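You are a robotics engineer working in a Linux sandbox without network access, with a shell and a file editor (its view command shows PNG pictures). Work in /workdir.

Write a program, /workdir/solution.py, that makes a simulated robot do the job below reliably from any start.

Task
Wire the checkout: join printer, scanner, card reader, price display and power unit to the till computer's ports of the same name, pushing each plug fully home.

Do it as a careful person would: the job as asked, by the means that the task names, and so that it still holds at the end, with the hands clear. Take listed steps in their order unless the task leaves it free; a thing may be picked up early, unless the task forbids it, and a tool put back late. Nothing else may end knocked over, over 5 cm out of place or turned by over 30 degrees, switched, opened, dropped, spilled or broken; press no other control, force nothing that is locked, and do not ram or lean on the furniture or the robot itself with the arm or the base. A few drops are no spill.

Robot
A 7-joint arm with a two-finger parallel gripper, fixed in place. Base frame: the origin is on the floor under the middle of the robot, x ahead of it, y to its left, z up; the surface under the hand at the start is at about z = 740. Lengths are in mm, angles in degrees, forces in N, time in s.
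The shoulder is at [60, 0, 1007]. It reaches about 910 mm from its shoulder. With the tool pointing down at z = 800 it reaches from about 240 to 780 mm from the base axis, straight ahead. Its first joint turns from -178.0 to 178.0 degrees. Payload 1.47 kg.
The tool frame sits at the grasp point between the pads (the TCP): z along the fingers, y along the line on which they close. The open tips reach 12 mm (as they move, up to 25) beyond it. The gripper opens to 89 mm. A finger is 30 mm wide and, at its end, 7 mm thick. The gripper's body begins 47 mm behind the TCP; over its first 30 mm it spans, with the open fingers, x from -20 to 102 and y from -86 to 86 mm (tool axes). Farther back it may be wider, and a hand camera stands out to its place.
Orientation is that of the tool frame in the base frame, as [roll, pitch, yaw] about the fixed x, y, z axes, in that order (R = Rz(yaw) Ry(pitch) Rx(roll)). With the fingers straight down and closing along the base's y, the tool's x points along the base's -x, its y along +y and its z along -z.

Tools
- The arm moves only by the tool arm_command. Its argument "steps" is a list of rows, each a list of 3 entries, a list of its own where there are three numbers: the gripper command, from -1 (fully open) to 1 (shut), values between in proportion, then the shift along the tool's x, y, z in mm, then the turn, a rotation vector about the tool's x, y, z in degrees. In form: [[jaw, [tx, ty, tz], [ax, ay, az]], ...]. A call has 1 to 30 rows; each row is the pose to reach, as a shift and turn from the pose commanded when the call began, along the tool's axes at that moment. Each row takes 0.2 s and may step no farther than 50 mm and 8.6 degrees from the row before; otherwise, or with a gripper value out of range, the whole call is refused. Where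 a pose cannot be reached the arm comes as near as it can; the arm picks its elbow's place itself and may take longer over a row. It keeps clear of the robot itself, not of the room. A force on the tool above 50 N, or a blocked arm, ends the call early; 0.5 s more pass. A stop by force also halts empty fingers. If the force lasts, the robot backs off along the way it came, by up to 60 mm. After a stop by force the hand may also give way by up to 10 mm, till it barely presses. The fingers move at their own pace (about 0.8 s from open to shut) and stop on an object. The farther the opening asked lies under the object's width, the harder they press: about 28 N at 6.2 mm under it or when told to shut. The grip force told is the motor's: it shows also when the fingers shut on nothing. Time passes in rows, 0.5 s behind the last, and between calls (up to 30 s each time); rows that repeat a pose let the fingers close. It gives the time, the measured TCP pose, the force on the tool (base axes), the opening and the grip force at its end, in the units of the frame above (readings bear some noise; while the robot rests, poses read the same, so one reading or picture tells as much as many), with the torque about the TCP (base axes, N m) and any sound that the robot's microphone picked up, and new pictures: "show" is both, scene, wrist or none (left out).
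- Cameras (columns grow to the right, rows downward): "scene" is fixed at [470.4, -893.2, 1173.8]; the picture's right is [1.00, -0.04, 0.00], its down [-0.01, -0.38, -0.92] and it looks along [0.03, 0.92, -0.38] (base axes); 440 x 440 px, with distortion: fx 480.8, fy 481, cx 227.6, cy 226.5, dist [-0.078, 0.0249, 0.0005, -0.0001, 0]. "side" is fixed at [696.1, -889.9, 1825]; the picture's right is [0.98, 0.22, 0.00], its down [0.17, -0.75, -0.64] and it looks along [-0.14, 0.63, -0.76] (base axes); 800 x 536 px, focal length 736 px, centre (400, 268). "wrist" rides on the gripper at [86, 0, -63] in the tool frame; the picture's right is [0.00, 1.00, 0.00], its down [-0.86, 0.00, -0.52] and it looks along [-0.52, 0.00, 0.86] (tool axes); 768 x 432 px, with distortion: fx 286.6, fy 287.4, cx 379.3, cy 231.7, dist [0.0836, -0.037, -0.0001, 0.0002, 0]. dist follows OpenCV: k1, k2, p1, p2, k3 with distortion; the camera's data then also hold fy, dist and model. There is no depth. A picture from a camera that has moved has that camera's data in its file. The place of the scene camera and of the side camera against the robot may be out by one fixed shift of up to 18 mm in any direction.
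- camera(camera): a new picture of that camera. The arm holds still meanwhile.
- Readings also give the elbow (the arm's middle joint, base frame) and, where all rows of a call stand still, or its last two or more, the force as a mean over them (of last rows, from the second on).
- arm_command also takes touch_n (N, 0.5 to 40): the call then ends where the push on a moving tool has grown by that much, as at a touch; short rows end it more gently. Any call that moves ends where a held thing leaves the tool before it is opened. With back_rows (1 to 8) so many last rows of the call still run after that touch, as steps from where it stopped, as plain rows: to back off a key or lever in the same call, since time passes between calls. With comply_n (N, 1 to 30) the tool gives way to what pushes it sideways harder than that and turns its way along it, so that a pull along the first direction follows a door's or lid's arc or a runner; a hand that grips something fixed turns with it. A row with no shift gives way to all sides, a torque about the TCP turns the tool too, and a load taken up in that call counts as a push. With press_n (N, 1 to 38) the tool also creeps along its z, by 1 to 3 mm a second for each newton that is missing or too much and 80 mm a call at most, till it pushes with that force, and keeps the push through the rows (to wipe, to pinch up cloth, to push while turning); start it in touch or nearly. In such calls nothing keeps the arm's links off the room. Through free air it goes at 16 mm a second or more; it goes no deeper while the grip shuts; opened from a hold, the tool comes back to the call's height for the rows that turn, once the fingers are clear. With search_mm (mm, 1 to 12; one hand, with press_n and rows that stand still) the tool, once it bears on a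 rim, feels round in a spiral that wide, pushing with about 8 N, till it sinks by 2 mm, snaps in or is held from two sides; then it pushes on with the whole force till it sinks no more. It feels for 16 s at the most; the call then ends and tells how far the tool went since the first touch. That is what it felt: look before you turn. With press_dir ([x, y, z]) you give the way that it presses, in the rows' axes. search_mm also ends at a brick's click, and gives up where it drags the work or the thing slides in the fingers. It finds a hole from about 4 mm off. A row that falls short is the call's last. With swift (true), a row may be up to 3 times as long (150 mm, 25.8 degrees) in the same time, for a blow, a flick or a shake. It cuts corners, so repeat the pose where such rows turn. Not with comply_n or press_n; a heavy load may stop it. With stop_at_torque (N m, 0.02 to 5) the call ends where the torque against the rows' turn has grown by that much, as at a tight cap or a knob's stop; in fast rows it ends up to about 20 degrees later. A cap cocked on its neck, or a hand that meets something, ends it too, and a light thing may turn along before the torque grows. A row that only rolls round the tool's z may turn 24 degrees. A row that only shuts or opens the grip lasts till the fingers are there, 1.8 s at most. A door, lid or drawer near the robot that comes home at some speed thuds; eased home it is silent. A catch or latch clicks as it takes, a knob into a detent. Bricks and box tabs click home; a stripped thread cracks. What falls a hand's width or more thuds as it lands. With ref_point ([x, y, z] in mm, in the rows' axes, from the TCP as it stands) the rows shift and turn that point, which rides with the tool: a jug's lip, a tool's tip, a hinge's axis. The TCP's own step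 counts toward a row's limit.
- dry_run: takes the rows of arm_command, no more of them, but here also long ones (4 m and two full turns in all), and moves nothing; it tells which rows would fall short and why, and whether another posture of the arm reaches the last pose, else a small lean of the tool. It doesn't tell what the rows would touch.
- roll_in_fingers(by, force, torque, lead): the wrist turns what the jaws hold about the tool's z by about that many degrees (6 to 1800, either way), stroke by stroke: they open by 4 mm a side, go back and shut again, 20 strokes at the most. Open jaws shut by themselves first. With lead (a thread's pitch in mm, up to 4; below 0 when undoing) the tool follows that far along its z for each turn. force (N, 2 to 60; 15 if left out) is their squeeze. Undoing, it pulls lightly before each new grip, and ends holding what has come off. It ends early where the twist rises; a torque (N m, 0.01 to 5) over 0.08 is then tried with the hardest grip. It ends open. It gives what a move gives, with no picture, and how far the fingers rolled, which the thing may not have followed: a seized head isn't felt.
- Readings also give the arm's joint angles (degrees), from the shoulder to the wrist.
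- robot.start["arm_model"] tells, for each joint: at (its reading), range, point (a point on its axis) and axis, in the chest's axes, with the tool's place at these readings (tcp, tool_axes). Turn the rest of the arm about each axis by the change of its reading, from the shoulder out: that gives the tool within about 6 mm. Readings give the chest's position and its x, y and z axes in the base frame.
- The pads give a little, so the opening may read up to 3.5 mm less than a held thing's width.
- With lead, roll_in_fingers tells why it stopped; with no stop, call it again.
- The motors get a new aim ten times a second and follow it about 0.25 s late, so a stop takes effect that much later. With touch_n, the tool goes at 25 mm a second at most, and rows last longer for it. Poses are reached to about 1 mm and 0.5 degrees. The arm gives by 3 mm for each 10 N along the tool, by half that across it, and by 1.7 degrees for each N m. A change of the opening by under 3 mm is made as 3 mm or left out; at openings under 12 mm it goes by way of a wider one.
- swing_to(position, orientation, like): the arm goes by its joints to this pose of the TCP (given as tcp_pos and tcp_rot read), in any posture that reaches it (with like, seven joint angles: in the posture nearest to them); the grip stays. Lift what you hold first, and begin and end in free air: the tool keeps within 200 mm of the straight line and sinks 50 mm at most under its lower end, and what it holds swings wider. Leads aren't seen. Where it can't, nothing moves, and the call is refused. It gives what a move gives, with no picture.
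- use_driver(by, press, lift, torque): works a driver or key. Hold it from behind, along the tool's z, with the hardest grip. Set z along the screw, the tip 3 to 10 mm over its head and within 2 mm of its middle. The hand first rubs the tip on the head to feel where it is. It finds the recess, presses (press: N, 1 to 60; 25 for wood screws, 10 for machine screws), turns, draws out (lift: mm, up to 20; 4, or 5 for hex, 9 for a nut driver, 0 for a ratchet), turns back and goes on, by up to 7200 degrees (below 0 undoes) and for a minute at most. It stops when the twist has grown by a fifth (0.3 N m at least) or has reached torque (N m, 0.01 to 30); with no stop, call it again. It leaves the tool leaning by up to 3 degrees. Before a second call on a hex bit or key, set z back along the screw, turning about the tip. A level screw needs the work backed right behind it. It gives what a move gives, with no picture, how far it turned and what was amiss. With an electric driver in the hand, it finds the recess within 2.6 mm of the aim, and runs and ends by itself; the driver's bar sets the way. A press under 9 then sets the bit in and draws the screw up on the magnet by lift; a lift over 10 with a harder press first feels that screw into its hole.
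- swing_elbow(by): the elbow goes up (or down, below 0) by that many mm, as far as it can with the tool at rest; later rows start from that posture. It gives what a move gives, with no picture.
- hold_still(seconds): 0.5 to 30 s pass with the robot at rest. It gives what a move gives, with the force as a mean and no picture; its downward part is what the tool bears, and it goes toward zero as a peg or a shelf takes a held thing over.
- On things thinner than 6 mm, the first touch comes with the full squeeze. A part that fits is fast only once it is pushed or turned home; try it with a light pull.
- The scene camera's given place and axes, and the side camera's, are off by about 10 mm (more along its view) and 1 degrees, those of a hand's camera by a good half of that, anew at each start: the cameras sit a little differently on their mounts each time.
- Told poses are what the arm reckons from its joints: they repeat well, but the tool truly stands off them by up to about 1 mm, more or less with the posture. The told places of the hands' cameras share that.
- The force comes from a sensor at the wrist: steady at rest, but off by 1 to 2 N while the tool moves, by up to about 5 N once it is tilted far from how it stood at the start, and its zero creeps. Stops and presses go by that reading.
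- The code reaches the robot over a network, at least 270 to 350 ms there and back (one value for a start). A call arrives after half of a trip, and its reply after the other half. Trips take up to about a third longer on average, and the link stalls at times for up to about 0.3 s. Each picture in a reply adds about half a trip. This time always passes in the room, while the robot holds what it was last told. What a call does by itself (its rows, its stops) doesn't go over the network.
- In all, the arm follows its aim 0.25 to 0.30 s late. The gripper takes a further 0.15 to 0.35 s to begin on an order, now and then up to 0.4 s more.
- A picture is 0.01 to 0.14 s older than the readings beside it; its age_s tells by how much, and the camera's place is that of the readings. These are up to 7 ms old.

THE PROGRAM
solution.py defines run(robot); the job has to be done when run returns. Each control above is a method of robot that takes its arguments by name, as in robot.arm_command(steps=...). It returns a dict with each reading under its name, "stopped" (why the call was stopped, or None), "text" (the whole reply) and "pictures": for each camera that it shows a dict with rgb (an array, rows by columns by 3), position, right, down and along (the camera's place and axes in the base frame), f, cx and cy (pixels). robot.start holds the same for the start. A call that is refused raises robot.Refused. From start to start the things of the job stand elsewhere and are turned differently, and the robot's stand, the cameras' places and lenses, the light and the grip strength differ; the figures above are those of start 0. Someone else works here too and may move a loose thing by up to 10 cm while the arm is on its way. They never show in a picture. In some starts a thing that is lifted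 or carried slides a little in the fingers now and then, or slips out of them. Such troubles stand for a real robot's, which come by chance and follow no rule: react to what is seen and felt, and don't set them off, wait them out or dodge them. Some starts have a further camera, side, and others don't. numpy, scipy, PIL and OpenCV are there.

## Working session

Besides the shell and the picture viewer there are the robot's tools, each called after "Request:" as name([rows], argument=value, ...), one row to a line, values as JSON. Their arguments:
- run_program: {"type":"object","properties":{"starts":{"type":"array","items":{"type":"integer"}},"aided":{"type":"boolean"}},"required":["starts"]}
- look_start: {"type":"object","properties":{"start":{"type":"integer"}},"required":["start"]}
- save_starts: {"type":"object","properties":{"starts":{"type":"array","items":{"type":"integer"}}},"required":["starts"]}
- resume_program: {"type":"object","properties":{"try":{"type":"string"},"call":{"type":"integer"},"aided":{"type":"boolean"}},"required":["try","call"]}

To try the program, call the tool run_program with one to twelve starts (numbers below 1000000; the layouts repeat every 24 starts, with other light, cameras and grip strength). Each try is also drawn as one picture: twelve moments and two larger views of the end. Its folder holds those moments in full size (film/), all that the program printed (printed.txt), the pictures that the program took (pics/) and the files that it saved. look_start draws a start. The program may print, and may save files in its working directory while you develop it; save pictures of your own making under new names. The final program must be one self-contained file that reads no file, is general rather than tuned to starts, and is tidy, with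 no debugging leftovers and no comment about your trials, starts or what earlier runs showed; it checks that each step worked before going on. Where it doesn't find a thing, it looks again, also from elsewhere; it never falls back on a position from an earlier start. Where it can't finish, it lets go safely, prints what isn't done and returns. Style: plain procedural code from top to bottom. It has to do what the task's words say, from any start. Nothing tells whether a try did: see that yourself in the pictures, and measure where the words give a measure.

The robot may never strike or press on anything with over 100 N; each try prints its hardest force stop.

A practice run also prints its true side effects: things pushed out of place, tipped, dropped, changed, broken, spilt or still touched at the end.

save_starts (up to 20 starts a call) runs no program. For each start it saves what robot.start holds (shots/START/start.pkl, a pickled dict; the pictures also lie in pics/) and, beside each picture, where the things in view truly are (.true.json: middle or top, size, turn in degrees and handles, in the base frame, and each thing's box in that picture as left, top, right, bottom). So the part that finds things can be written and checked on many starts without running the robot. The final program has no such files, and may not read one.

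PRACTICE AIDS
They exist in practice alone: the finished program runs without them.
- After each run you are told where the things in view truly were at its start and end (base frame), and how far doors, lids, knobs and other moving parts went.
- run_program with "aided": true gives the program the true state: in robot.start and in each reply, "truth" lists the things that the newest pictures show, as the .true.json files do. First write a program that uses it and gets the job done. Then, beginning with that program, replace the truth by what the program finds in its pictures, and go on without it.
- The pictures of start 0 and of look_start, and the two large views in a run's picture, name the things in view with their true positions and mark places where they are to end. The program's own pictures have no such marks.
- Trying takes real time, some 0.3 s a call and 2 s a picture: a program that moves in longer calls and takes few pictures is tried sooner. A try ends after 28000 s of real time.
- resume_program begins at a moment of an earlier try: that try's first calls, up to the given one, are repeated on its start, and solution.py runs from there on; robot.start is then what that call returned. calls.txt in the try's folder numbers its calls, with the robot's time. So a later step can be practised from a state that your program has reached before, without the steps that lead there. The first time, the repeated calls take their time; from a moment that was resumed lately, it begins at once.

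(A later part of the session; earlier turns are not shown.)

```bash
cd /workdir && cat src/h_cords.py
```

```text
LEAD_REACH = 212.0
LIFT = 150.0
MOST_DRAGS = 4
TRAIL = np.sqrt(LEAD_REACH ** 2 - LIFT ** 2)
LEAD_SHAPE = np.array([(x, side * y) for side in (-1, 1) for x, y in (
    (0, 12), (14, 36), (40, 46), (70, 46), (100, 46), (130, 46), (160, 46), (190, 46), (212, 46), (235, 46))])


def cord_grip(work, leads, colour, wanted):
    """Place and direction of the cord where it is most wanted and the fingers have room."""
    cord = leads[colour]["cord"]
    bulky = [points for lead in leads.values() for points in plug_points(lead)]
    merit = wanted + 1.5 * np.minimum(distance_to(clutter(work, leads, colour), cord), 32)
    merit += 4 * np.minimum(distance_to(bulky, cord), 42) + 4 * np.minimum(distance_to(work["missed"], cord), 20)
    merit += 3 * np.minimum(np.linalg.norm(cord, axis=1), 320) + 3 * np.minimum(work["face_x"] - cord[:, 0], 110)
    merit += 3 * np.minimum(work["ports"][-1]["place"][1] + FREE_BESIDE - cord[:, 1], 100)
    place, way = line_through(cord[np.linalg.norm(cord - cord[np.argmax(merit)], axis=1) < 14])
    return np.r_[place, TABLE_Z + FINGER_TIP + 0.3], yaw_of(way)


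def cord_poses(work, path):
    """Tool poses and elbow side for a path of (x, y, z, yaw) along which a pinched cord is drawn, or None."""
    for side in (work["side"], -work["side"]):
        yaws = path[:, 3] + (90 * side - (path[:, 3].min() + path[:, 3].max()) / 2 + 90) // 180 * 180
        poses = [(row[:3], hand_axes(yaw, 0)) for row, yaw in zip(path, yaws)]
        if (all(room_ahead(work, pose) > 10 and room_aside(work, pose) > 0 for pose in poses)
                and all(-30 < side * yaw < 210 for yaw in yaws)
                and all(joint_angles(work["robot"].start, pose, side) is not None for pose in poses[::-3] + poses[:1])):
            return poses, side
    return None


def drag_cord(work, colour, poses, side):
    """Pinches a cord at the first pose, draws it through the others and lays it down; tells whether it had it."""
    grip = poses[0]
    picture = look_from(work, shifted(grip, z=45), side)
    near = covered_points(work, picture, grip[0][:2] - 12, grip[0][:2] + 13)[colour] if picture else []
    if len(near) < 8:
        say('  cord gone')
        return False
    grip = shifted(grip, *(near.mean(0) - grip[0][:2]))
    move(work, [shifted(grip, z=14)], 20.0, pace=15)
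    move(work, [grip], pace=5, touch_n=4)
    short = work["aim"][0][2] - grip[0][2]
    held = short < 7 and 1.5 < move(work, [shifted(work["aim"], z=-min(short, 1.5))], 0.0)["grip_width"] < 6
    say('  cord', held, work["reply"]["grip_width"])
    if held:
        move(work, [shifted(grip, z=10)] + poses[1:], pace=18, touch_n=SNAG_N)
        above = work["aim"][0][2] - grip[0][2]
        if above > 20 and work["reply"]["grip_width"] > 1.5:
            move(work, [shifted(work["aim"], z=15 - above)], pace=10, touch_n=4)
    else:
        work["missed"].append(grip[0][:2])
    move(work, [work["aim"]], 20.0)
    move(work, [shifted(work["aim"], z=45)])
    return held


def trailing(hand, plugs):
    """Where a lead's plugs are drawn when its raised bend goes along each of these paths."""
    tracks = [np.broadcast_to(plugs, hand[:, 0].shape)]
    for place in hand.transpose(1, 0, 2)[1:]:
        apart = tracks[-1] - place
        tracks.append(place + apart * np.minimum(1, TRAIL / np.linalg.norm(apart, axis=1, keepdims=True)))
    return np.stack(tracks, 1)


def lead_points(bends, yaws, shape):
    """Points of a shape that is given along and across a lead, for leads with these bends and headings."""
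    return bends[..., None, :] + shape[:, :1] * direction(yaws)[..., None, :] + shape[:, 1:] * direction(yaws + 90)[..., None, :]


def nearness(groups, points, reach):
    """For each row of points: 1 where it touches one of the groups, down to 0 at reach from them."""
    return np.clip(1 - distance_to(groups, points).reshape(len(points), -1).min(1) / reach, 0, 1) ** 2


def move_lead(work, leads, colour, target):
    """Raises a loose lead by its bend, draws it clear of the others and of the target lead's way, and lays it down."""
    cord, plugs = leads[colour]["cord"], leads[colour]["plugs"]
    ends = np.array([plug[:2] for plug in plugs]) if len(plugs) == 2 else cord[[np.argmax(cord[:, 0])]]
    bend, cord_yaw = cord_grip(work, leads, colour, distance_to([ends], cord))
    yaw = yaw_of(ends.mean(0) - bend[:2])
    start = bend[:2] + (LEAD_REACH - TRAIL) * direction(yaw)
    right, left = work["ports"][0]["place"][1] - 70, work["ports"][-1]["place"][1] + FREE_BESIDE - 80
    goals = np.array([(x, y) for x in np.arange(270, 560, 20.0) for y in np.arange(right, left, 20.0)])
    vias = np.vstack([(start + goals) / 2, goals + [70, 0], goals + [140, 0]])
    hand = np.concatenate([np.linspace(start, vias, 13), np.linspace(vias, np.tile(goals, (3, 1)), 7)[1:]]).transpose(1, 0, 2)
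    tracks = trailing(hand, start + TRAIL * direction(yaw))
    yaws = np.unwrap(yaw_of(tracks - hand), period=360)
    bends = tracks[:, -1] - LEAD_REACH * direction(yaws[:, -1])
    lying = lead_points(bends, yaws[:, -1], LEAD_SHAPE)
    noses = lead_points(tracks, yaws, np.array([(0, -46), (0, 46), (22, -46), (22, 46)]))
    others = clutter(work, leads, colour)
    loose = [leads[other]["cord"] for other in ORDER if other != colour and open_ports(work, other)]
    bulky = [work["things"]] + [points for other in ORDER if other != colour for points in plug_points(leads[other])]
    cost = 8 * nearness(loose + bulky, lying, 50) + 3 * nearness(others, noses[:, -1], 45)
    slid = np.linalg.norm(np.diff(tracks, axis=1), axis=2)[..., None]
    cost += (slid * (0.02 * (distance_to(bulky, noses[:, 1:]) < 24) + 0.004 * (distance_to(others, noses[:, 1:]) < 14))).sum((1, 2))
    for other in ORDER[:ORDER.index(colour)]:
        if open_ports(work, other):
            cost += (8 if other == target else 4) * nearness([final_loop(work, other)], lying, 42)
            cost += (4 if other == target else 1) * nearness([dragged_points(work, leads, other)], lying, 70)
    home = np.mean([seat_of(port, 100)[:2] for port in ports_of(work, colour)], 0)
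    cost += 0.002 * np.linalg.norm(np.diff(hand, axis=1), axis=2).sum(1) + 0.001 * np.linalg.norm(tracks[:, -1] - home, axis=1)
    cost += 0.005 * np.abs(yaws[:, -1]) + 0.01 * np.maximum(np.abs(np.diff(yaws)).max(1) - 10, 0)
    radii = np.linalg.norm(noses[:, -1, :2], axis=2)
    for excess in (400 - radii.min(1), radii.max(1) - 740, TABLE_EDGE_X + 20 - lying[..., 0].min(1), right - lying[..., 1].min(1),
                   lying[..., 1].max(1) - left, TRAIL - 20 - np.linalg.norm(tracks - hand, axis=2).min(1),
                   noses[:, 5:, :, 0].max((1, 2)) - max(work["face_x"] - 60, noses[0, 0, :, 0].max())):
        cost += 0.05 * np.maximum(excess, 0)
    cost += 100 * ((np.linalg.norm(bends, axis=1) < 290) | (bends[:, 1] > left - 5))
    arc = np.radians([0, 8, 20, 32, 45]) * np.degrees(np.arcsin(LIFT / LEAD_REACH)) / 45
    arc = LEAD_REACH * np.c_[1 - np.cos(arc), np.sin(arc)]
    for best in np.argsort(cost)[:40]:
        turned = cord_yaw + yaws[best] - yaws[best, 0]
        path = [(*bend[:2] + ahead * direction(yaw), bend[2] + up, cord_yaw) for ahead, up in arc[:-1]]
        path += [(*place, bend[2] + LIFT, angle) for place, angle in zip(hand[best, ::2], turned[::2])]
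        path += [(*bends[best] + ahead * direction(yaws[best, -1]), bend[2] + up + 3, turned[-1]) for ahead, up in arc[-2::-1]]
        plan = cord_poses(work, np.array(path))
        if plan:
            say('park', colour, target, bend[:2], bends[best], yaws[best, -1], plan[1], cost[best], cost.min())
            note_plan(lying[best], noses[best])
            return drag_cord(work, colour, *plan)
    say('park', colour, 'no way')
    work["drags"][colour] = MOST_DRAGS
    return False


def tug_end(work, leads, colour, plug):
    """Draws a plug that can't be taken where it lies to a clearer place, by the cord behind it."""
    cord = leads[colour]["cord"]
    if len(cord) < 20:
        return
    plugged = [port["place"][:2] for port in ports_of(work, colour) if port["done"]]
    if plug is None:
        bulk = np.array([len(near) for near in cKDTree(cord).query_ball_point(cord, 12)], float)
        plug = cord[np.argmax(bulk * (distance_to(plugged + [seen[:2] for seen in leads[colour]["plugs"]], cord) > 35))]
    behind = np.abs(walk_cord(cord, plug[:2])[0] - 80)
    grip, yaw = cord_grip(work, leads, colour, -behind - 10 * np.maximum(behind - 50, 0))
    shifts = np.vstack([length * direction(np.arange(0, 360, 20)) for length in (55, 85)])
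    places, trail = grip[:2] + shifts, direction(yaw_of(grip[:2] - plug[:2]))
    others = clutter(work, leads, colour) + [seen[:2] for seen in leads[colour]["plugs"] if np.linalg.norm(seen[:2] - plug[:2]) > 1]
    cost = 0.2 * shifts[:, 0] - 0.3 * shifts @ trail - np.minimum(distance_to(others, plug[:2] + shifts), 45)
    cost += 5 * np.maximum(0, 350 - places[:, 0]) + 5 * np.maximum(0, work["ports"][0]["place"][1] - 40 - places[:, 1])
    for port in plugged:
        cost += 5 * np.maximum(0, np.linalg.norm(places - port, axis=1) - 270)
    for shift in shifts[np.argsort(cost)[:12]]:
        plan = cord_poses(work, np.array([(*grip + [*part * shift, up], yaw) for part, up in ((0, 0), (0.2, 60), (0.7, 55), (1, 3))]))
        if plan:
            say('tug', colour, plug[:2], grip, shift)
            drag_cord(work, colour, *plan)
            return
```

```bash
cd /workdir && cat src/a_base.py src/b_ports.py src/c_plugs.py
```

```text
from itertools import combinations

import cv2
import numpy as np
from scipy.ndimage import gaussian_filter1d
from scipy.optimize import least_squares
from scipy.sparse.csgraph import dijkstra, minimum_spanning_tree
from scipy.spatial import cKDTree
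from scipy.spatial.distance import cdist
from scipy.spatial.transform import Rotation

TABLE_Z = 740.0
TABLE_EDGE_X = 205.0
PORT_Z = TABLE_Z + 31
PATCH = np.array([16.0, 12.0])
DEVICE = {"blue": "printer", "green": "scanner", "yellow": "card reader", "white": "price display", "red": "power unit"}
ORDER = list(DEVICE)
HOLE = {"blue": (6.7, 2.7), "green": (6.7, 2.7), "yellow": (6.6, 4.6), "white": (7.8, 2.9), "red": (3.2, 3.2)}


def turn(axis, degrees):
    return Rotation.from_euler(axis, degrees, degrees=True).as_matrix()


def direction(yaw):
    return np.stack([np.cos(np.radians(yaw)), np.sin(np.radians(yaw))], -1)


def yaw_of(way):
    return np.degrees(np.arctan2(way[..., 1], way[..., 0]))


def nearest_turn(yaw, reference):
    """The same direction as yaw, within half a turn of reference."""
    return reference + (yaw - reference + 180) % 360 - 180


def hand_axes(yaw, lean):
    """Tool axes for a hand that heads along yaw, with its wrist leaned back by lean."""
    return turn("z", yaw) @ turn("y", -lean) @ np.diag([-1.0, 1.0, -1.0])


def tool_pose(reply):
    return np.array(reply["tcp_pos"], float), turn("xyz", reply["tcp_rot"])


def camera_pose(picture, mount):
    axes = np.array([picture["right"], picture["down"], picture["along"]], float).T
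    place = np.array(picture["position"], float) + axes @ mount[:3]
    return place, axes @ cv2.Rodrigues(np.radians(mount[3:]))[0]


def to_pixels(picture, local):
    """Pixels of points that are given in the camera's axes."""
    depth = np.maximum(local[..., 2], 1e-3)
    x, y = local[..., 0] / depth, local[..., 1] / depth
    k1, k2, p1, p2 = picture.get("dist", np.zeros(5))[:4]
    r2 = np.minimum(x * x + y * y, 2.6)
    gain = 1 + k1 * r2 + k2 * r2 * r2
    u = x * gain + 2 * p1 * x * y + p2 * (r2 + 2 * x * x)
    v = y * gain + p1 * (r2 + 2 * y * y) + 2 * p2 * x * y
    return np.stack([picture["f"] * u + picture["cx"], picture.get("fy", picture["f"]) * v + picture["cy"]], -1)


def project(picture, mount, points):
    place, axes = camera_pose(picture, mount)
    return to_pixels(picture, (points - place) @ axes)


def sample(image, pixels, outside=0.0):
    pixels = np.clip(pixels, -1e4, 1e4).astype(np.float32)
    return cv2.remap(image, pixels[..., 0], pixels[..., 1], cv2.INTER_LINEAR, borderValue=(outside,) * 4)


def plane_points(middle, right, down, columns, rows):
    return middle + columns[None, :, None] * np.array(right) + rows[:, None, None] * np.array(down)


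def colour_name(rgb):
    hue, saturation, _ = cv2.cvtColor(np.float32([[rgb]]), cv2.COLOR_RGB2HSV)[0, 0]
    if 180 < hue < 280 and saturation > 0.25:
        return "blue"
    if saturation < 0.5 and not (70 < hue < 180 and saturation > 0.3):
        return "white"
    return "red" if hue < 24 or hue > 280 else "yellow" if hue < 65 else "green"


def ports_in_plane(picture, mount, x):
    """Coloured patches with a dark hole on the upright plane at x, as (score, place, colour)."""
    ys, zs = np.arange(-650.0, 650.0), np.arange(-16.0, 17.0)
    points = plane_points(np.array([x, 0, PORT_Z]), [0, 1, 0], [0, 0, -1], ys, zs)
    strip = sample(picture["rgb"].astype(np.float32), project(picture, mount, points), np.nan)

    def mean(y0, y1, z0, z1):
        line = strip[16 + z0:17 + z1].mean(0)
        return np.mean([np.roll(line, -shift, 0) for shift in range(y0, y1 + 1)], 0)

    inner = [mean(-13, -10, -8, 8), mean(10, 13, -8, 8), mean(-11, 11, -10, -7), mean(-11, 11, 7, 10)]
    outer = [mean(-22, -19, -8, 8), mean(19, 22, -8, 8), mean(-11, 11, -16, -14), mean(-11, 11, 14, 16)]
    patch, hole = np.mean(inner, 0), mean(-1, 1, -1, 1)
    steps = [np.linalg.norm(a - b, axis=1) for a, b in zip(inner, outer)]
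    uneven = np.mean([np.linalg.norm(a - patch, axis=1) for a in inner], 0)
    score = np.min(steps + [patch.max(1) - hole.max(1)], 0) - uneven
    score = np.nan_to_num(score / (np.linalg.norm(patch, axis=1) + 20))
    peaks = np.flatnonzero((score > 0.05) & (score == cv2.dilate(score[None], np.ones((1, 41)))[0]))
    return [(score[i], np.array([x, ys[i], PORT_Z]), colour_name(patch[i])) for i in peaks]


def find_port_row(picture, mount):
    """The ports in and close to the plane in which the picture shows most of them, as (place, colour)."""
    planes = [ports_in_plane(picture, mount, x) for x in np.arange(620.0, 820.0, 2.0)]
    best = int(np.argmax([sum(port[0] for port in plane) for plane in planes]))
    ports = []
    for _, place, colour in sorted(sum(planes[max(0, best - 7):best + 8], []), key=lambda port: -port[0]):
        if all(abs(place[1] - other[1]) > 30 for other, _ in ports):
            ports.append((place, colour))
    return ports


def port_pixel(picture, mount, colour, place, reach):
    """Pixel of the middle of the port that lies within reach of place, or None."""
    step = 0.25
    ys, zs = np.arange(-26, 26.1, step), np.arange(-22, 22.1, step)
    place = np.array(place, float)
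    image = picture["rgb"].astype(np.float32)
    for span in (reach, 1.5):
        crop = sample(image, project(picture, mount, plane_points(place, [0, 1, 0], [0, 0, 1], ys, zs)), np.nan)
        shifts = np.arange(-span, span + 0.01, 0.05)
        for axis, (along, across, lines) in enumerate(((ys, zs, crop), (zs, ys, crop.transpose(1, 0, 2)))):
            edges = []
            for half in (PATCH, HOLE[colour]):
                line = lines[np.abs(across) <= 0.75 * half[1 - axis]].mean(0)
                slope = np.linalg.norm(np.gradient(cv2.GaussianBlur(line, (1, 0), 0, sigmaY=2), axis=0), axis=1)
                edges += [np.interp(shifts + side * half[axis], along, slope) for side in (-1, 1)]
            edges = np.array(edges)
            if np.isnan(edges).any():
                return None
            best = np.argmax(np.sqrt(edges).sum(0))
            if span < reach and (edges[:, best].min() < 0.35 or abs(shifts[best]) > 1.2):
                return None
            place[1 + axis] += shifts[best]
    return project(picture, mount, place)


BODY = np.array([15.8, 9.5, 6.4])
ROUNDING = 1.5
LYING_Z = TABLE_Z + 6.5
TINT = {"blue": (-0.74, 0.98), "green": (-1.1, -0.23), "yellow": (-0.04, -1.2), "white": (-0.2, 0.34),
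        "red": (0.96, 0.21)}


def log_colour(rgb):
    level = np.log(rgb + 4.0)
    return np.stack([level[..., 0] - level[..., 1], level[..., 2] - level[..., 1], level.mean(-1)], -1)


def table_colour(picture):
    return np.median(log_colour(picture["rgb"][20:220:2, 200:570:2].astype(np.float32)).reshape(-1, 3), 0)


def toward(colours, start, tint):
    """How far colours lie from start toward tint, as a part of the way, and how far beside that way."""
    way = np.subtract(tint, start)
    red, blue = colours[..., 0] - start[0], colours[..., 1] - start[1]
    return (red * way[0] + blue * way[1]) / (way @ way), np.abs(red * way[1] - blue * way[0]) / (way @ way)


def lead_share(picture, table, colour):
    """How much each pixel looks like the lead of this colour, from 0 to 1."""
    colours = log_colour(cv2.GaussianBlur(picture["rgb"].astype(np.float32), (0, 0), 0.6)) - table
    along, aside = toward(colours, (0, 0), TINT[colour])
    if colour == "white":
        share = np.clip(2.2 * along - 0.3, 0, 1) * np.clip(2 - along / 1.1, 0, 1) * np.clip(2 - aside / 0.2, 0, 1)
        level = colours[..., 2].astype(np.float32)
        share *= np.clip((level + 0.6) / 0.3, 0, 1) * np.clip((level - cv2.blur(level, (61, 61))) / 0.15, 0, 1)
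        brightest = cv2.dilate(np.where(share > 0.5, level, np.float32(-9)), np.ones((25, 25)))
        return (share * np.clip((level - brightest + 0.75) / 0.3, 0, 1)).astype(np.float32)
    least = 0.45 if colour == "blue" else 0.25
    plain = np.clip((along - least) / 0.35, 0, 1) * np.clip(2 - aside / (0.25 * np.abs(along) + 0.02), 0, 1)
    along, aside = toward(colours, TINT["white"], TINT[colour])
    least = 0.25 if colour in ("red", "green") else 0.42
    glossy = np.clip((along - least) / 0.15, 0, 1) * np.clip(2 - aside / (0.15 * np.abs(along) + 0.01), 0, 1)
    return np.maximum(plain, glossy).astype(np.float32)


def plug_axes(pose):
    """A plug's pose is x, y, z, yaw, rise of the nose and roll."""
    return turn("ZYX", [pose[3], -pose[4], pose[5]])


def plug_outline(picture, mount, pose):
    """Points on the outline of a plug's body and their outward directions, in the plug's axes."""
    axes = plug_axes(pose)
    eye = (camera_pose(picture, mount)[0] - pose[:3]) @ axes
    core = BODY - ROUNDING
    points, normals = [], []
    for run in range(3):
        a, b = (run + 1) % 3, (run + 2) % 3
        for side_a in (-1, 1):
            for side_b in (-1, 1):
                if (side_a * eye[a] > core[a]) == (side_b * eye[b] > core[b]):
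                    continue
                edge = np.zeros((9 if run < 2 else 5, 3))
                edge[:, run] = np.linspace(-0.88, 0.88, len(edge)) * core[run]
                edge[:, a], edge[:, b] = side_a * core[a], side_b * core[b]
                normal = np.cross(np.eye(3)[run], edge - eye)
                normal /= np.linalg.norm(normal, axis=1, keepdims=True)
                normal *= np.sign(normal[:, [a]] * side_a + normal[:, [b]] * side_b)
                points.append(edge + ROUNDING * normal)
                normals.append(normal)
    points, normals = np.vstack(points), np.vstack(normals)
    rays = (points - eye) / np.linalg.norm(points - eye, axis=1, keepdims=True)
    clear = np.ones(len(points), bool)
    for back, radius in ((17, 5.0), (21, 4.5), (26, 4.0), (31, 3.0), (36, 3.0)):
        clear &= np.linalg.norm(np.cross(rays, np.array([-back, 0, 0]) - eye), axis=1) > radius
    return points[clear], normals[clear]


def outline_marks(picture, mount, share, pose, reach):
    """Where the picture shows the plug's outline, searched within reach pixels of the expected one."""
    points, normals = plug_outline(picture, mount, pose)
    axes = plug_axes(pose)
    pixels = project(picture, mount, pose[:3] + points @ axes.T)
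    outward = project(picture, mount, pose[:3] + (points + 0.1 * normals) @ axes.T) - pixels
    outward /= np.linalg.norm(outward, axis=1, keepdims=True)
    steps = np.arange(-reach - 3, reach + 3.1, 0.25)
    probes = pixels[:, None] + steps[None, :, None] * outward[:, None]
    inside = cv2.blur(sample(share, probes), (7, 1))
    drop = inside[:, :-16] - inside[:, 16:]
    colours = cv2.GaussianBlur(sample(picture["rgb"].astype(np.float32), probes), (0, 1), 2.5)
    slope = np.linalg.norm(np.gradient(colours, axis=1), axis=2)[:, 8:-8]
    steps = steps[8:-8]
    merit = np.maximum(drop, 0) * slope * (1 - 0.4 * (steps / (reach + 1)) ** 2)
    best = np.clip(np.argmax(merit, 1), 1, len(steps) - 2)
    found = drop[np.arange(len(best)), best] > 0.3
    marks = pixels + steps[best, None] * outward
    return points[found], outward[found], marks[found], len(points)


def fit_plug(views, mount, guess, spread, reaches):
    """Refines a plug's pose on (picture, share) views; also gives the part of its outline that was seen."""
    pose = np.array(guess, float)
    for reach in reaches:
        marks = [outline_marks(picture, mount, share, pose, reach) for picture, share in views]

        def misses(trial):
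            axes = plug_axes(trial)
            return np.concatenate([((project(picture, mount, trial[:3] + points @ axes.T) - seen) * outward).sum(1)
                                   for (picture, _), (points, outward, seen, _) in zip(views, marks)])

        def cost(trial):
            miss = misses(trial)
            scale = 0.3 + 0.15 * reach
            return np.r_[np.sign(miss) * scale * np.sqrt(np.log1p((miss / scale) ** 2)), (trial - guess) / spread]

        pose = least_squares(cost, pose, max_nfev=12).x
    return pose, np.sum(np.abs(misses(pose)) < 1.0) / sum(mark[3] for mark in marks)


def plug_likeness(picture, mount, share, pose):
    """How well the colour fills a plug's body and its strain relief at this pose, and ends there."""
    axes = plug_axes(pose)
    body = np.array([[x, y, 6.0] for x in (-12, -6, 0, 6, 12) for y in (-6.5, 0, 6.5)])
    relief = np.array([[x, 0, 1.0] for x in (-20, -23, -26, -29, -32)])
    points, normals = plug_outline(picture, mount, pose)
    inside, behind, around = (sample(share, project(picture, mount, pose[:3] + part @ axes.T)[None]).mean()
                              for part in (body, relief, points + 3.0 * normals))
    return inside + 0.4 * behind - around


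def plugs_on_table(picture, mount, share, low, high):
    """Plugs of one colour that lie between the corners low and high, as (quality, pose), best first."""
    xs, ys = np.arange(low[0], high[0]), np.arange(low[1], high[1])
    pixels = project(picture, mount, plane_points(np.array([0, 0, TABLE_Z + 9]), [0, 1, 0], [1, 0, 0], ys, xs))
    disc = cv2.getStructuringElement(cv2.MORPH_ELLIPSE, (19, 19)).astype(np.float32)
    filled = cv2.GaussianBlur(cv2.filter2D(sample(share, pixels), -1, disc / disc.sum()), (0, 0), 4)
    filled[cv2.blur(sample(share, pixels), (51, 51)) > 0.6] = 0
    peaks = np.argwhere((filled > 0.45) & (filled == cv2.dilate(filled, np.ones((17, 17)))))
    plugs = []
    for row, column in sorted(peaks, key=lambda peak: -filled[tuple(peak)])[:10]:
        guesses = [np.array([xs[row] + np.cos(yaw) * ahead, ys[column] + np.sin(yaw) * ahead, LYING_Z, np.degrees(yaw), 0, 0])
                   for yaw in np.radians(np.arange(-180, 180, 12)) for ahead in (0, 4) if xs[row] - 32 * np.cos(yaw) < high[0] + 5]
        guess = max(guesses, key=lambda pose: plug_likeness(picture, mount, share, pose))
        pose, seen = fit_plug([(picture, share)], mount, guess, np.array([6, 6, 0.3, 12, 1, 1]), (5, 3, 2))
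        likeness = plug_likeness(picture, mount, share, pose)
        if seen > 0.4 and likeness > 0.65:
            plugs.append((seen + likeness, pose))
    plugs.sort(key=lambda plug: -plug[0])
    return [plug for i, plug in enumerate(plugs)
            if all(np.linalg.norm(plug[1][:2] - better[1][:2]) > 18 for better in plugs[:i])]
```

```bash
cd /workdir && cat src/d_motion.py src/e_survey.py
```

```text
OPEN_MM = 89.0
READY_MM = 32.0
FINGER_TIP = 24.8
FINGER_HALF = 15.0
SAFE_Z = 850.0
FREE_BESIDE = 230.0
HAND = np.array([(x, side * y, z) for side in (-1, 1) for x, y, z in (
    (-15, 25, 25), (15, 25, 25), (-15, 30, 8), (-15, 38, -15), (-16, 54, -42), (16, 54, -42), (-22, 62, -77),
    (22, 62, -77), (-42, 30, -120), (105, 22, -60))])
WRIST = np.array([(x, side * y, z) for side in (-1, 1) for x, y, z in ((-80, 35, -120), (-60, 60, -340), (60, 60, -340))])
ELBOW_ASIDE = np.array([60.0, 72.0, -77.0, 97.0, 82.0, 63.0, 140.0])


def arm_pose(start, angles):
    """Tool place, tool axes and Jacobian at these joint angles."""
    model, chest = start["arm_model"], np.array(start["chest position"])
    rotation, shift, axes, points = np.eye(3), chest, [], []
    for axis, point, change in zip(np.array(model["axis"]), np.array(model["point"]), angles - model["at"]):
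        axes.append(rotation @ axis)
        points.append(rotation @ point + shift)
        joint = cv2.Rodrigues(axis * np.radians(change))[0]
        shift = shift + rotation @ (point - joint @ point)
        rotation = rotation @ joint
    place = rotation @ model["tcp"] + shift
    jacobian = np.vstack([np.cross(axes, place - np.array(points)).T, 300 * np.transpose(axes)])
    return place, rotation @ np.transpose(model["tool_axes"]), jacobian


def joint_angles(start, pose, side):
    """Joint angles for a tool pose with the elbow to the left (side 1) or right (-1), or None."""
    angles = ELBOW_ASIDE * [side, 1, side, 1, side, 1, side]
    angles[0] += yaw_of(pose[0])
    low, high = (np.array(start["arm_model"]["range"]) + [7, -7]).T
    low[3], low[5], high[1], high[3] = 42, 15, 100, 170
    for _ in range(80):
        place, axes, jacobian = arm_pose(start, angles)
        error = np.r_[pose[0] - place, 300 * Rotation.from_matrix(pose[1] @ axes.T).as_rotvec()]
        if np.linalg.norm(error) < 0.5:
            return angles
        error *= min(1, 40 / np.linalg.norm(error))
        for _ in range(2):
            change = np.degrees(jacobian.T @ np.linalg.solve(jacobian @ jacobian.T + 100 * np.eye(6), error))
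            jacobian = jacobian * ~((angles + change < low) | (angles + change > high))
        angles = np.clip(angles + change, low, high)
    return None


def heading(axes, side):
    """The hand's yaw, counted round the way that the wrist can turn with the elbow on this side."""
    return nearest_turn(yaw_of(-axes[:, 0]), 90 * side)


def side_for(work, poses, yaws=()):
    """The elbow side from which all these poses are reached with least strain on the wrist, or None."""
    def strain(side):
        turns = [side * (heading(axes, side) - yaw_of(place)) for place, axes in poses]
        return max(0, -min(turns), max(turns) - 200) - 8 * (side == work["side"])

    for side in sorted((1, -1), key=strain):
        if (all(-65 < side * yaw < 245 for yaw in yaws)
                and all(joint_angles(work["robot"].start, pose, side) is not None for pose in poses)):
            return side
    return None


def room_ahead(work, pose):
    """How far the hand stays from the fronts of the devices."""
    return work["face_x"] - pose[0][0] - (HAND @ pose[1][0]).max()


def room_aside(work, pose):
    """How far hand and wrist stay within the free stretch beside the last device."""
    return work["ports"][-1]["place"][1] + FREE_BESIDE - pose[0][1] - (np.vstack([HAND, WRIST]) @ pose[1][1]).max()


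def note_reply(work, reply):
    work["reply"] = reply
    work["heard"] += str(reply.get("heard") or "")
    return reply


def move(work, poses, opening=None, pace=45.0, pause=0, **options):
    """Goes through the poses in straight lines, at most pace mm a row; gives the last reply."""
    if opening is not None:
        work["opening"] = opening
    jaw = 1 - 2 * work["opening"] / OPEN_MM
    path = [work["aim"]]
    for place, axes in poses:
        from_place, from_axes = path[-1]
        twist = Rotation.from_matrix(from_axes.T @ axes).as_rotvec()
        count = int(max(1, np.ceil(np.linalg.norm(place - from_place) / pace - 1e-6),
                        np.ceil(np.degrees(np.linalg.norm(twist)) / 6)))
        path += [(from_place + (place - from_place) * part, from_axes @ cv2.Rodrigues(twist * part)[0])
                 for part in np.arange(1, count + 1) / count]
    path = path[1:] + path[-1:] * pause
    show = options.pop("show", None)
    while path:
        rows, path = path[:30], path[30:]
        place, axes = work["aim"]
        steps = [[jaw, (axes.T @ (p - place)).tolist(), Rotation.from_matrix(axes.T @ a).as_rotvec(degrees=True).tolist()]
                 for p, a in rows]
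        shown = {"show": show} if show and not path else {}
        reply = note_reply(work, work["robot"].arm_command(steps=steps, **options, **shown))
        work["aim"] = rows[-1]
        if reply["stopped"] or "press_n" in options or not is_at(work, work["aim"], 20.0, 6.0):
            work["aim"] = tool_pose(reply)
            break
        if not path and np.linalg.norm(reply["contact_force"]) < 2 and not is_at(work, work["aim"], 2.0, 1.0):
            work["aim"] = tool_pose(reply)
    return reply


def settle(work, pose):
    """Takes out what the arm missed of a pose in free air."""
    for _ in range(2):
        if not is_at(work, pose, 0.7, 0.6):
            work["aim"] = tool_pose(work["reply"])
            move(work, [pose], pace=10)


def shifted(pose, x=0.0, y=0.0, z=0.0):
    return pose[0] + [x, y, z], pose[1]


def is_at(work, pose, millimetres=6.0, degrees=3.0):
    place, axes = tool_pose(work["reply"])
    return (np.linalg.norm(place - pose[0]) < millimetres
            and Rotation.from_matrix(axes.T @ pose[1]).magnitude() < np.radians(degrees))


def raised(pose, height):
    return shifted(pose, z=max(0.0, height - pose[0][2]))


def swing(work, pose, side):
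    """Goes by the joints to a pose high above the table, with the elbow on this side; tells whether it got there."""
    place, axes = work["aim"]
    if place[2] < 940 or place[0] > 520:
        clear = np.array([np.clip(place[0], 380, 500), place[1], max(place[2], 960)])
        move(work, [raised(work["aim"], SAFE_Z), (clear, axes)], READY_MM)
    angles = joint_angles(work["robot"].start, pose, side)
    if angles is None or work["aim"][0][2] < SAFE_Z + 30:
        return False
    orientation = Rotation.from_matrix(pose[1]).as_euler("xyz", degrees=True)
    try:
        reply = work["robot"].swing_to(position=pose[0].tolist(), orientation=orientation.tolist(), like=angles.tolist())
    except work["robot"].Refused:
        say('  swing refused')
        return False
    note_reply(work, reply)
    work["aim"], work["side"] = pose if is_at(work, pose, 2.0, 1.0) else tool_pose(reply), side
    return is_at(work, pose)


def change_side(work, side, toward):
    y = np.clip(toward, -250, 250)
    return swing(work, (np.array([450, y, 980.0]), hand_axes(np.degrees(np.arctan2(y, 450)) + 20 * side, 5)), side)


def travel(work, pose, side=None, **options):
    """Takes the empty hand to a pose by way of free air; tells whether it got there."""
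    side = side or side_for(work, [pose])
    for again in (False, True):
        if side is None or (again or side != work["side"]) and not change_side(work, side, pose[0][1]):
            return False
        height = min(SAFE_Z, max(work["aim"][0][2], pose[0][2]) + 0.2 * np.linalg.norm((work["aim"][0] - pose[0])[:2]))
        corners = [raised(work["aim"], height), raised(pose, height), pose]
        yaws = [heading(axes, side) for _, axes in corners[:2]]
        if np.ptp(yaws) > 120:
            corners.insert(1, ((corners[0][0] + corners[1][0]) / 2, hand_axes(np.mean(yaws), 5)))
        move(work, [corner for corner, before in zip(corners, [work["aim"]] + corners)
                    if corner is pose or np.linalg.norm(corner[0] - before[0]) > 1], READY_MM, **options)
        if is_at(work, pose):
            return True
    return False


def view_pose(work, target, yaw, lean, distance, clearance=25.0):
    """Tool pose from which the hand camera looks at target, with the hand clear of the devices."""
    axes = hand_axes(yaw, lean)
    sight = axes @ turn("y", -33) @ [0, 0, 1]
    place = target - distance * sight - axes @ work["camera_in_hand"]
    while room_ahead(work, (place, axes)) < clearance:
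        place = place - 5 * axes @ turn("y", -45) @ [0, 0, 1] * [1, 1, 0] - [2, 0, 0]
    return place, axes


def hand_picture(work):
    """The hand camera's picture from where the arm stands."""
    return (work["reply"].get("pictures") or work["robot"].camera(camera="wrist")["pictures"])["wrist"]


def look_from(work, pose, side=None):
    """The hand camera's picture from this pose, or None if the arm doesn't get there."""
    return hand_picture(work) if travel(work, pose, side, show="wrist") else None


def behind_fingers(pixel):
    return pixel[1] > 255 and abs(pixel[0] - 380) < 95 + 0.5 * (pixel[1] - 255)


def adjust(sightings, mount, places):
    """Fits the hand camera's seat and the ports' places to (picture, port number, pixel) sightings."""
    by_picture = {}
    for picture, number, pixel in sightings:
        by_picture.setdefault(id(picture), (picture, [], []))[1].append(number)
        by_picture[id(picture)][2].append(pixel)

    def cost(unknown):
        seat, ports = unknown[:6], unknown[6:].reshape(-1, 3)
        misses = [(project(picture, seat, ports[numbers]) - pixels).ravel() for picture, numbers, pixels in by_picture.values()]
        level = (ports - [ports[:, 0].mean(), 0, PORT_Z])[:, [0, 2]].ravel()
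        return np.concatenate(misses + [level, seat / 30, (ports - places).ravel() / 100])

    result = least_squares(cost, np.r_[mount, places.ravel()], loss="soft_l1", f_scale=0.5)
    return result.x[:6], result.x[6:].reshape(-1, 3), np.median(np.abs(result.fun[:2 * len(sightings)]))


def port_pictures(work, aside):
    """Pictures of the row of devices from many directions."""
    pictures = []
    for side in (work["side"], -work["side"]):
        picture = look_from(work, (np.array([540, -side * (170 + aside), 900.0]), hand_axes(0, 20)), side)
        row = np.array([place for place, colour in (find_port_row(picture, work["mount"]) if picture else []) if colour != "white"])
        if len(row) < 3:
            continue
        work["face_x"] = np.median(row[:, 0])
        pictures.append(picture)
        outer, inner = -side * np.max(-side * row[:, 1]), -side * (110 + aside)
        for y, yaw, lean, distance in ((outer + side * 70, -15, 25, 190), (outer, 15, 10, 220), (inner, -10, 0, 240),
                                       (inner, 50, 0, 240), (inner, 50, 28, 200), (inner, -10, 30, 190), (side * 30, 12, 20, 190)):
            pose = view_pose(work, np.array([work["face_x"], y, PORT_Z + 25]), side * yaw, lean, distance, 40)
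            picture = None if joint_angles(work["robot"].start, pose, side) is None else look_from(work, pose, side)
            pictures += [picture] if picture else []
    return pictures


def agreed_ports(pictures, mount, face_x):
    """For each colour, the two places where most pictures show a port: their colours, places and sightings."""
    rows = [(picture, *port) for picture in pictures for port in find_port_row(picture, mount)]
    colours, places, sightings = [], [], []
    for colour in ORDER:
        spots = [(picture, place) for picture, place, name in rows if name == colour and abs(place[0] - face_x) < 45]
        for _ in range(2):
            group = max(([spot for spot in spots if abs(spot[1][1] - other[1][1]) < 25] for other in spots), key=len, default=[])
            if len(group) >= 2:
                sightings += [(picture, len(places), project(picture, mount, place)) for picture, place in group]
                colours.append(colour)
                places.append(np.median([place for _, place in group], 0))
                spots = [spot for spot in spots if abs(spot[1][1] - places[-1][1]) > 70]
    return colours, np.array(places), sightings


def locate_ports(work, pictures):
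    """Fits the two ports of each colour and the hand camera's seat to the pictures; tells whether all of it agrees."""
    mount = np.zeros(6)
    for _ in range(2):
        colours, places, sightings = agreed_ports(pictures, mount, work["face_x"])
        if len(places) < 6:
            return False
        mount, places, error = adjust(sightings, mount, places)
    for reach in (4, 2.5):
        sightings = []
        for picture in pictures:
            eye = camera_pose(picture, mount)[0]
            for number, (colour, place) in enumerate(zip(colours, places)):
                if np.linalg.norm(place - eye) < 380 and not behind_fingers(project(picture, mount, place)):
                    pixel = port_pixel(picture, mount, colour, place, reach)
                    sightings += [] if pixel is None else [(picture, number, pixel)]
        mount, places, error = adjust(sightings, mount, places)
    counts = np.bincount([number for _, number, _ in sightings], minlength=2 * len(ORDER))
    say('survey', counts, error)
    if error > 0.6 or counts.min() == 0:
        return False
    work["mount"], work["face_x"] = mount, places[:, 0].min()
    work["ports"] = [{"colour": colours[i], "place": places[i], "done": False, "gap": None} for i in np.argsort(places[:, 1])]
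    return True


def find_ports(work):
    """Looks along the row of devices, from other places if need be, till all ports are found."""
    change_side(work, work["side"], work["aim"][0][1])
    pictures = []
    for aside in (0, 90, -70):
        pictures += port_pictures(work, aside)
        if locate_ports(work, pictures):
            return True
    return False


def begin(robot):
    place, axes = tool_pose(robot.start)
    return {"robot": robot, "reply": robot.start, "aim": (place, axes), "opening": READY_MM, "heard": "",
            "side": 1 if robot.start["joint angles"][6] > 0 else -1,
            "mount": np.zeros(6), "face_x": np.inf, "ports": [],
            "camera_in_hand": axes.T @ (robot.start["pictures"]["wrist"]["position"] - place)}
```

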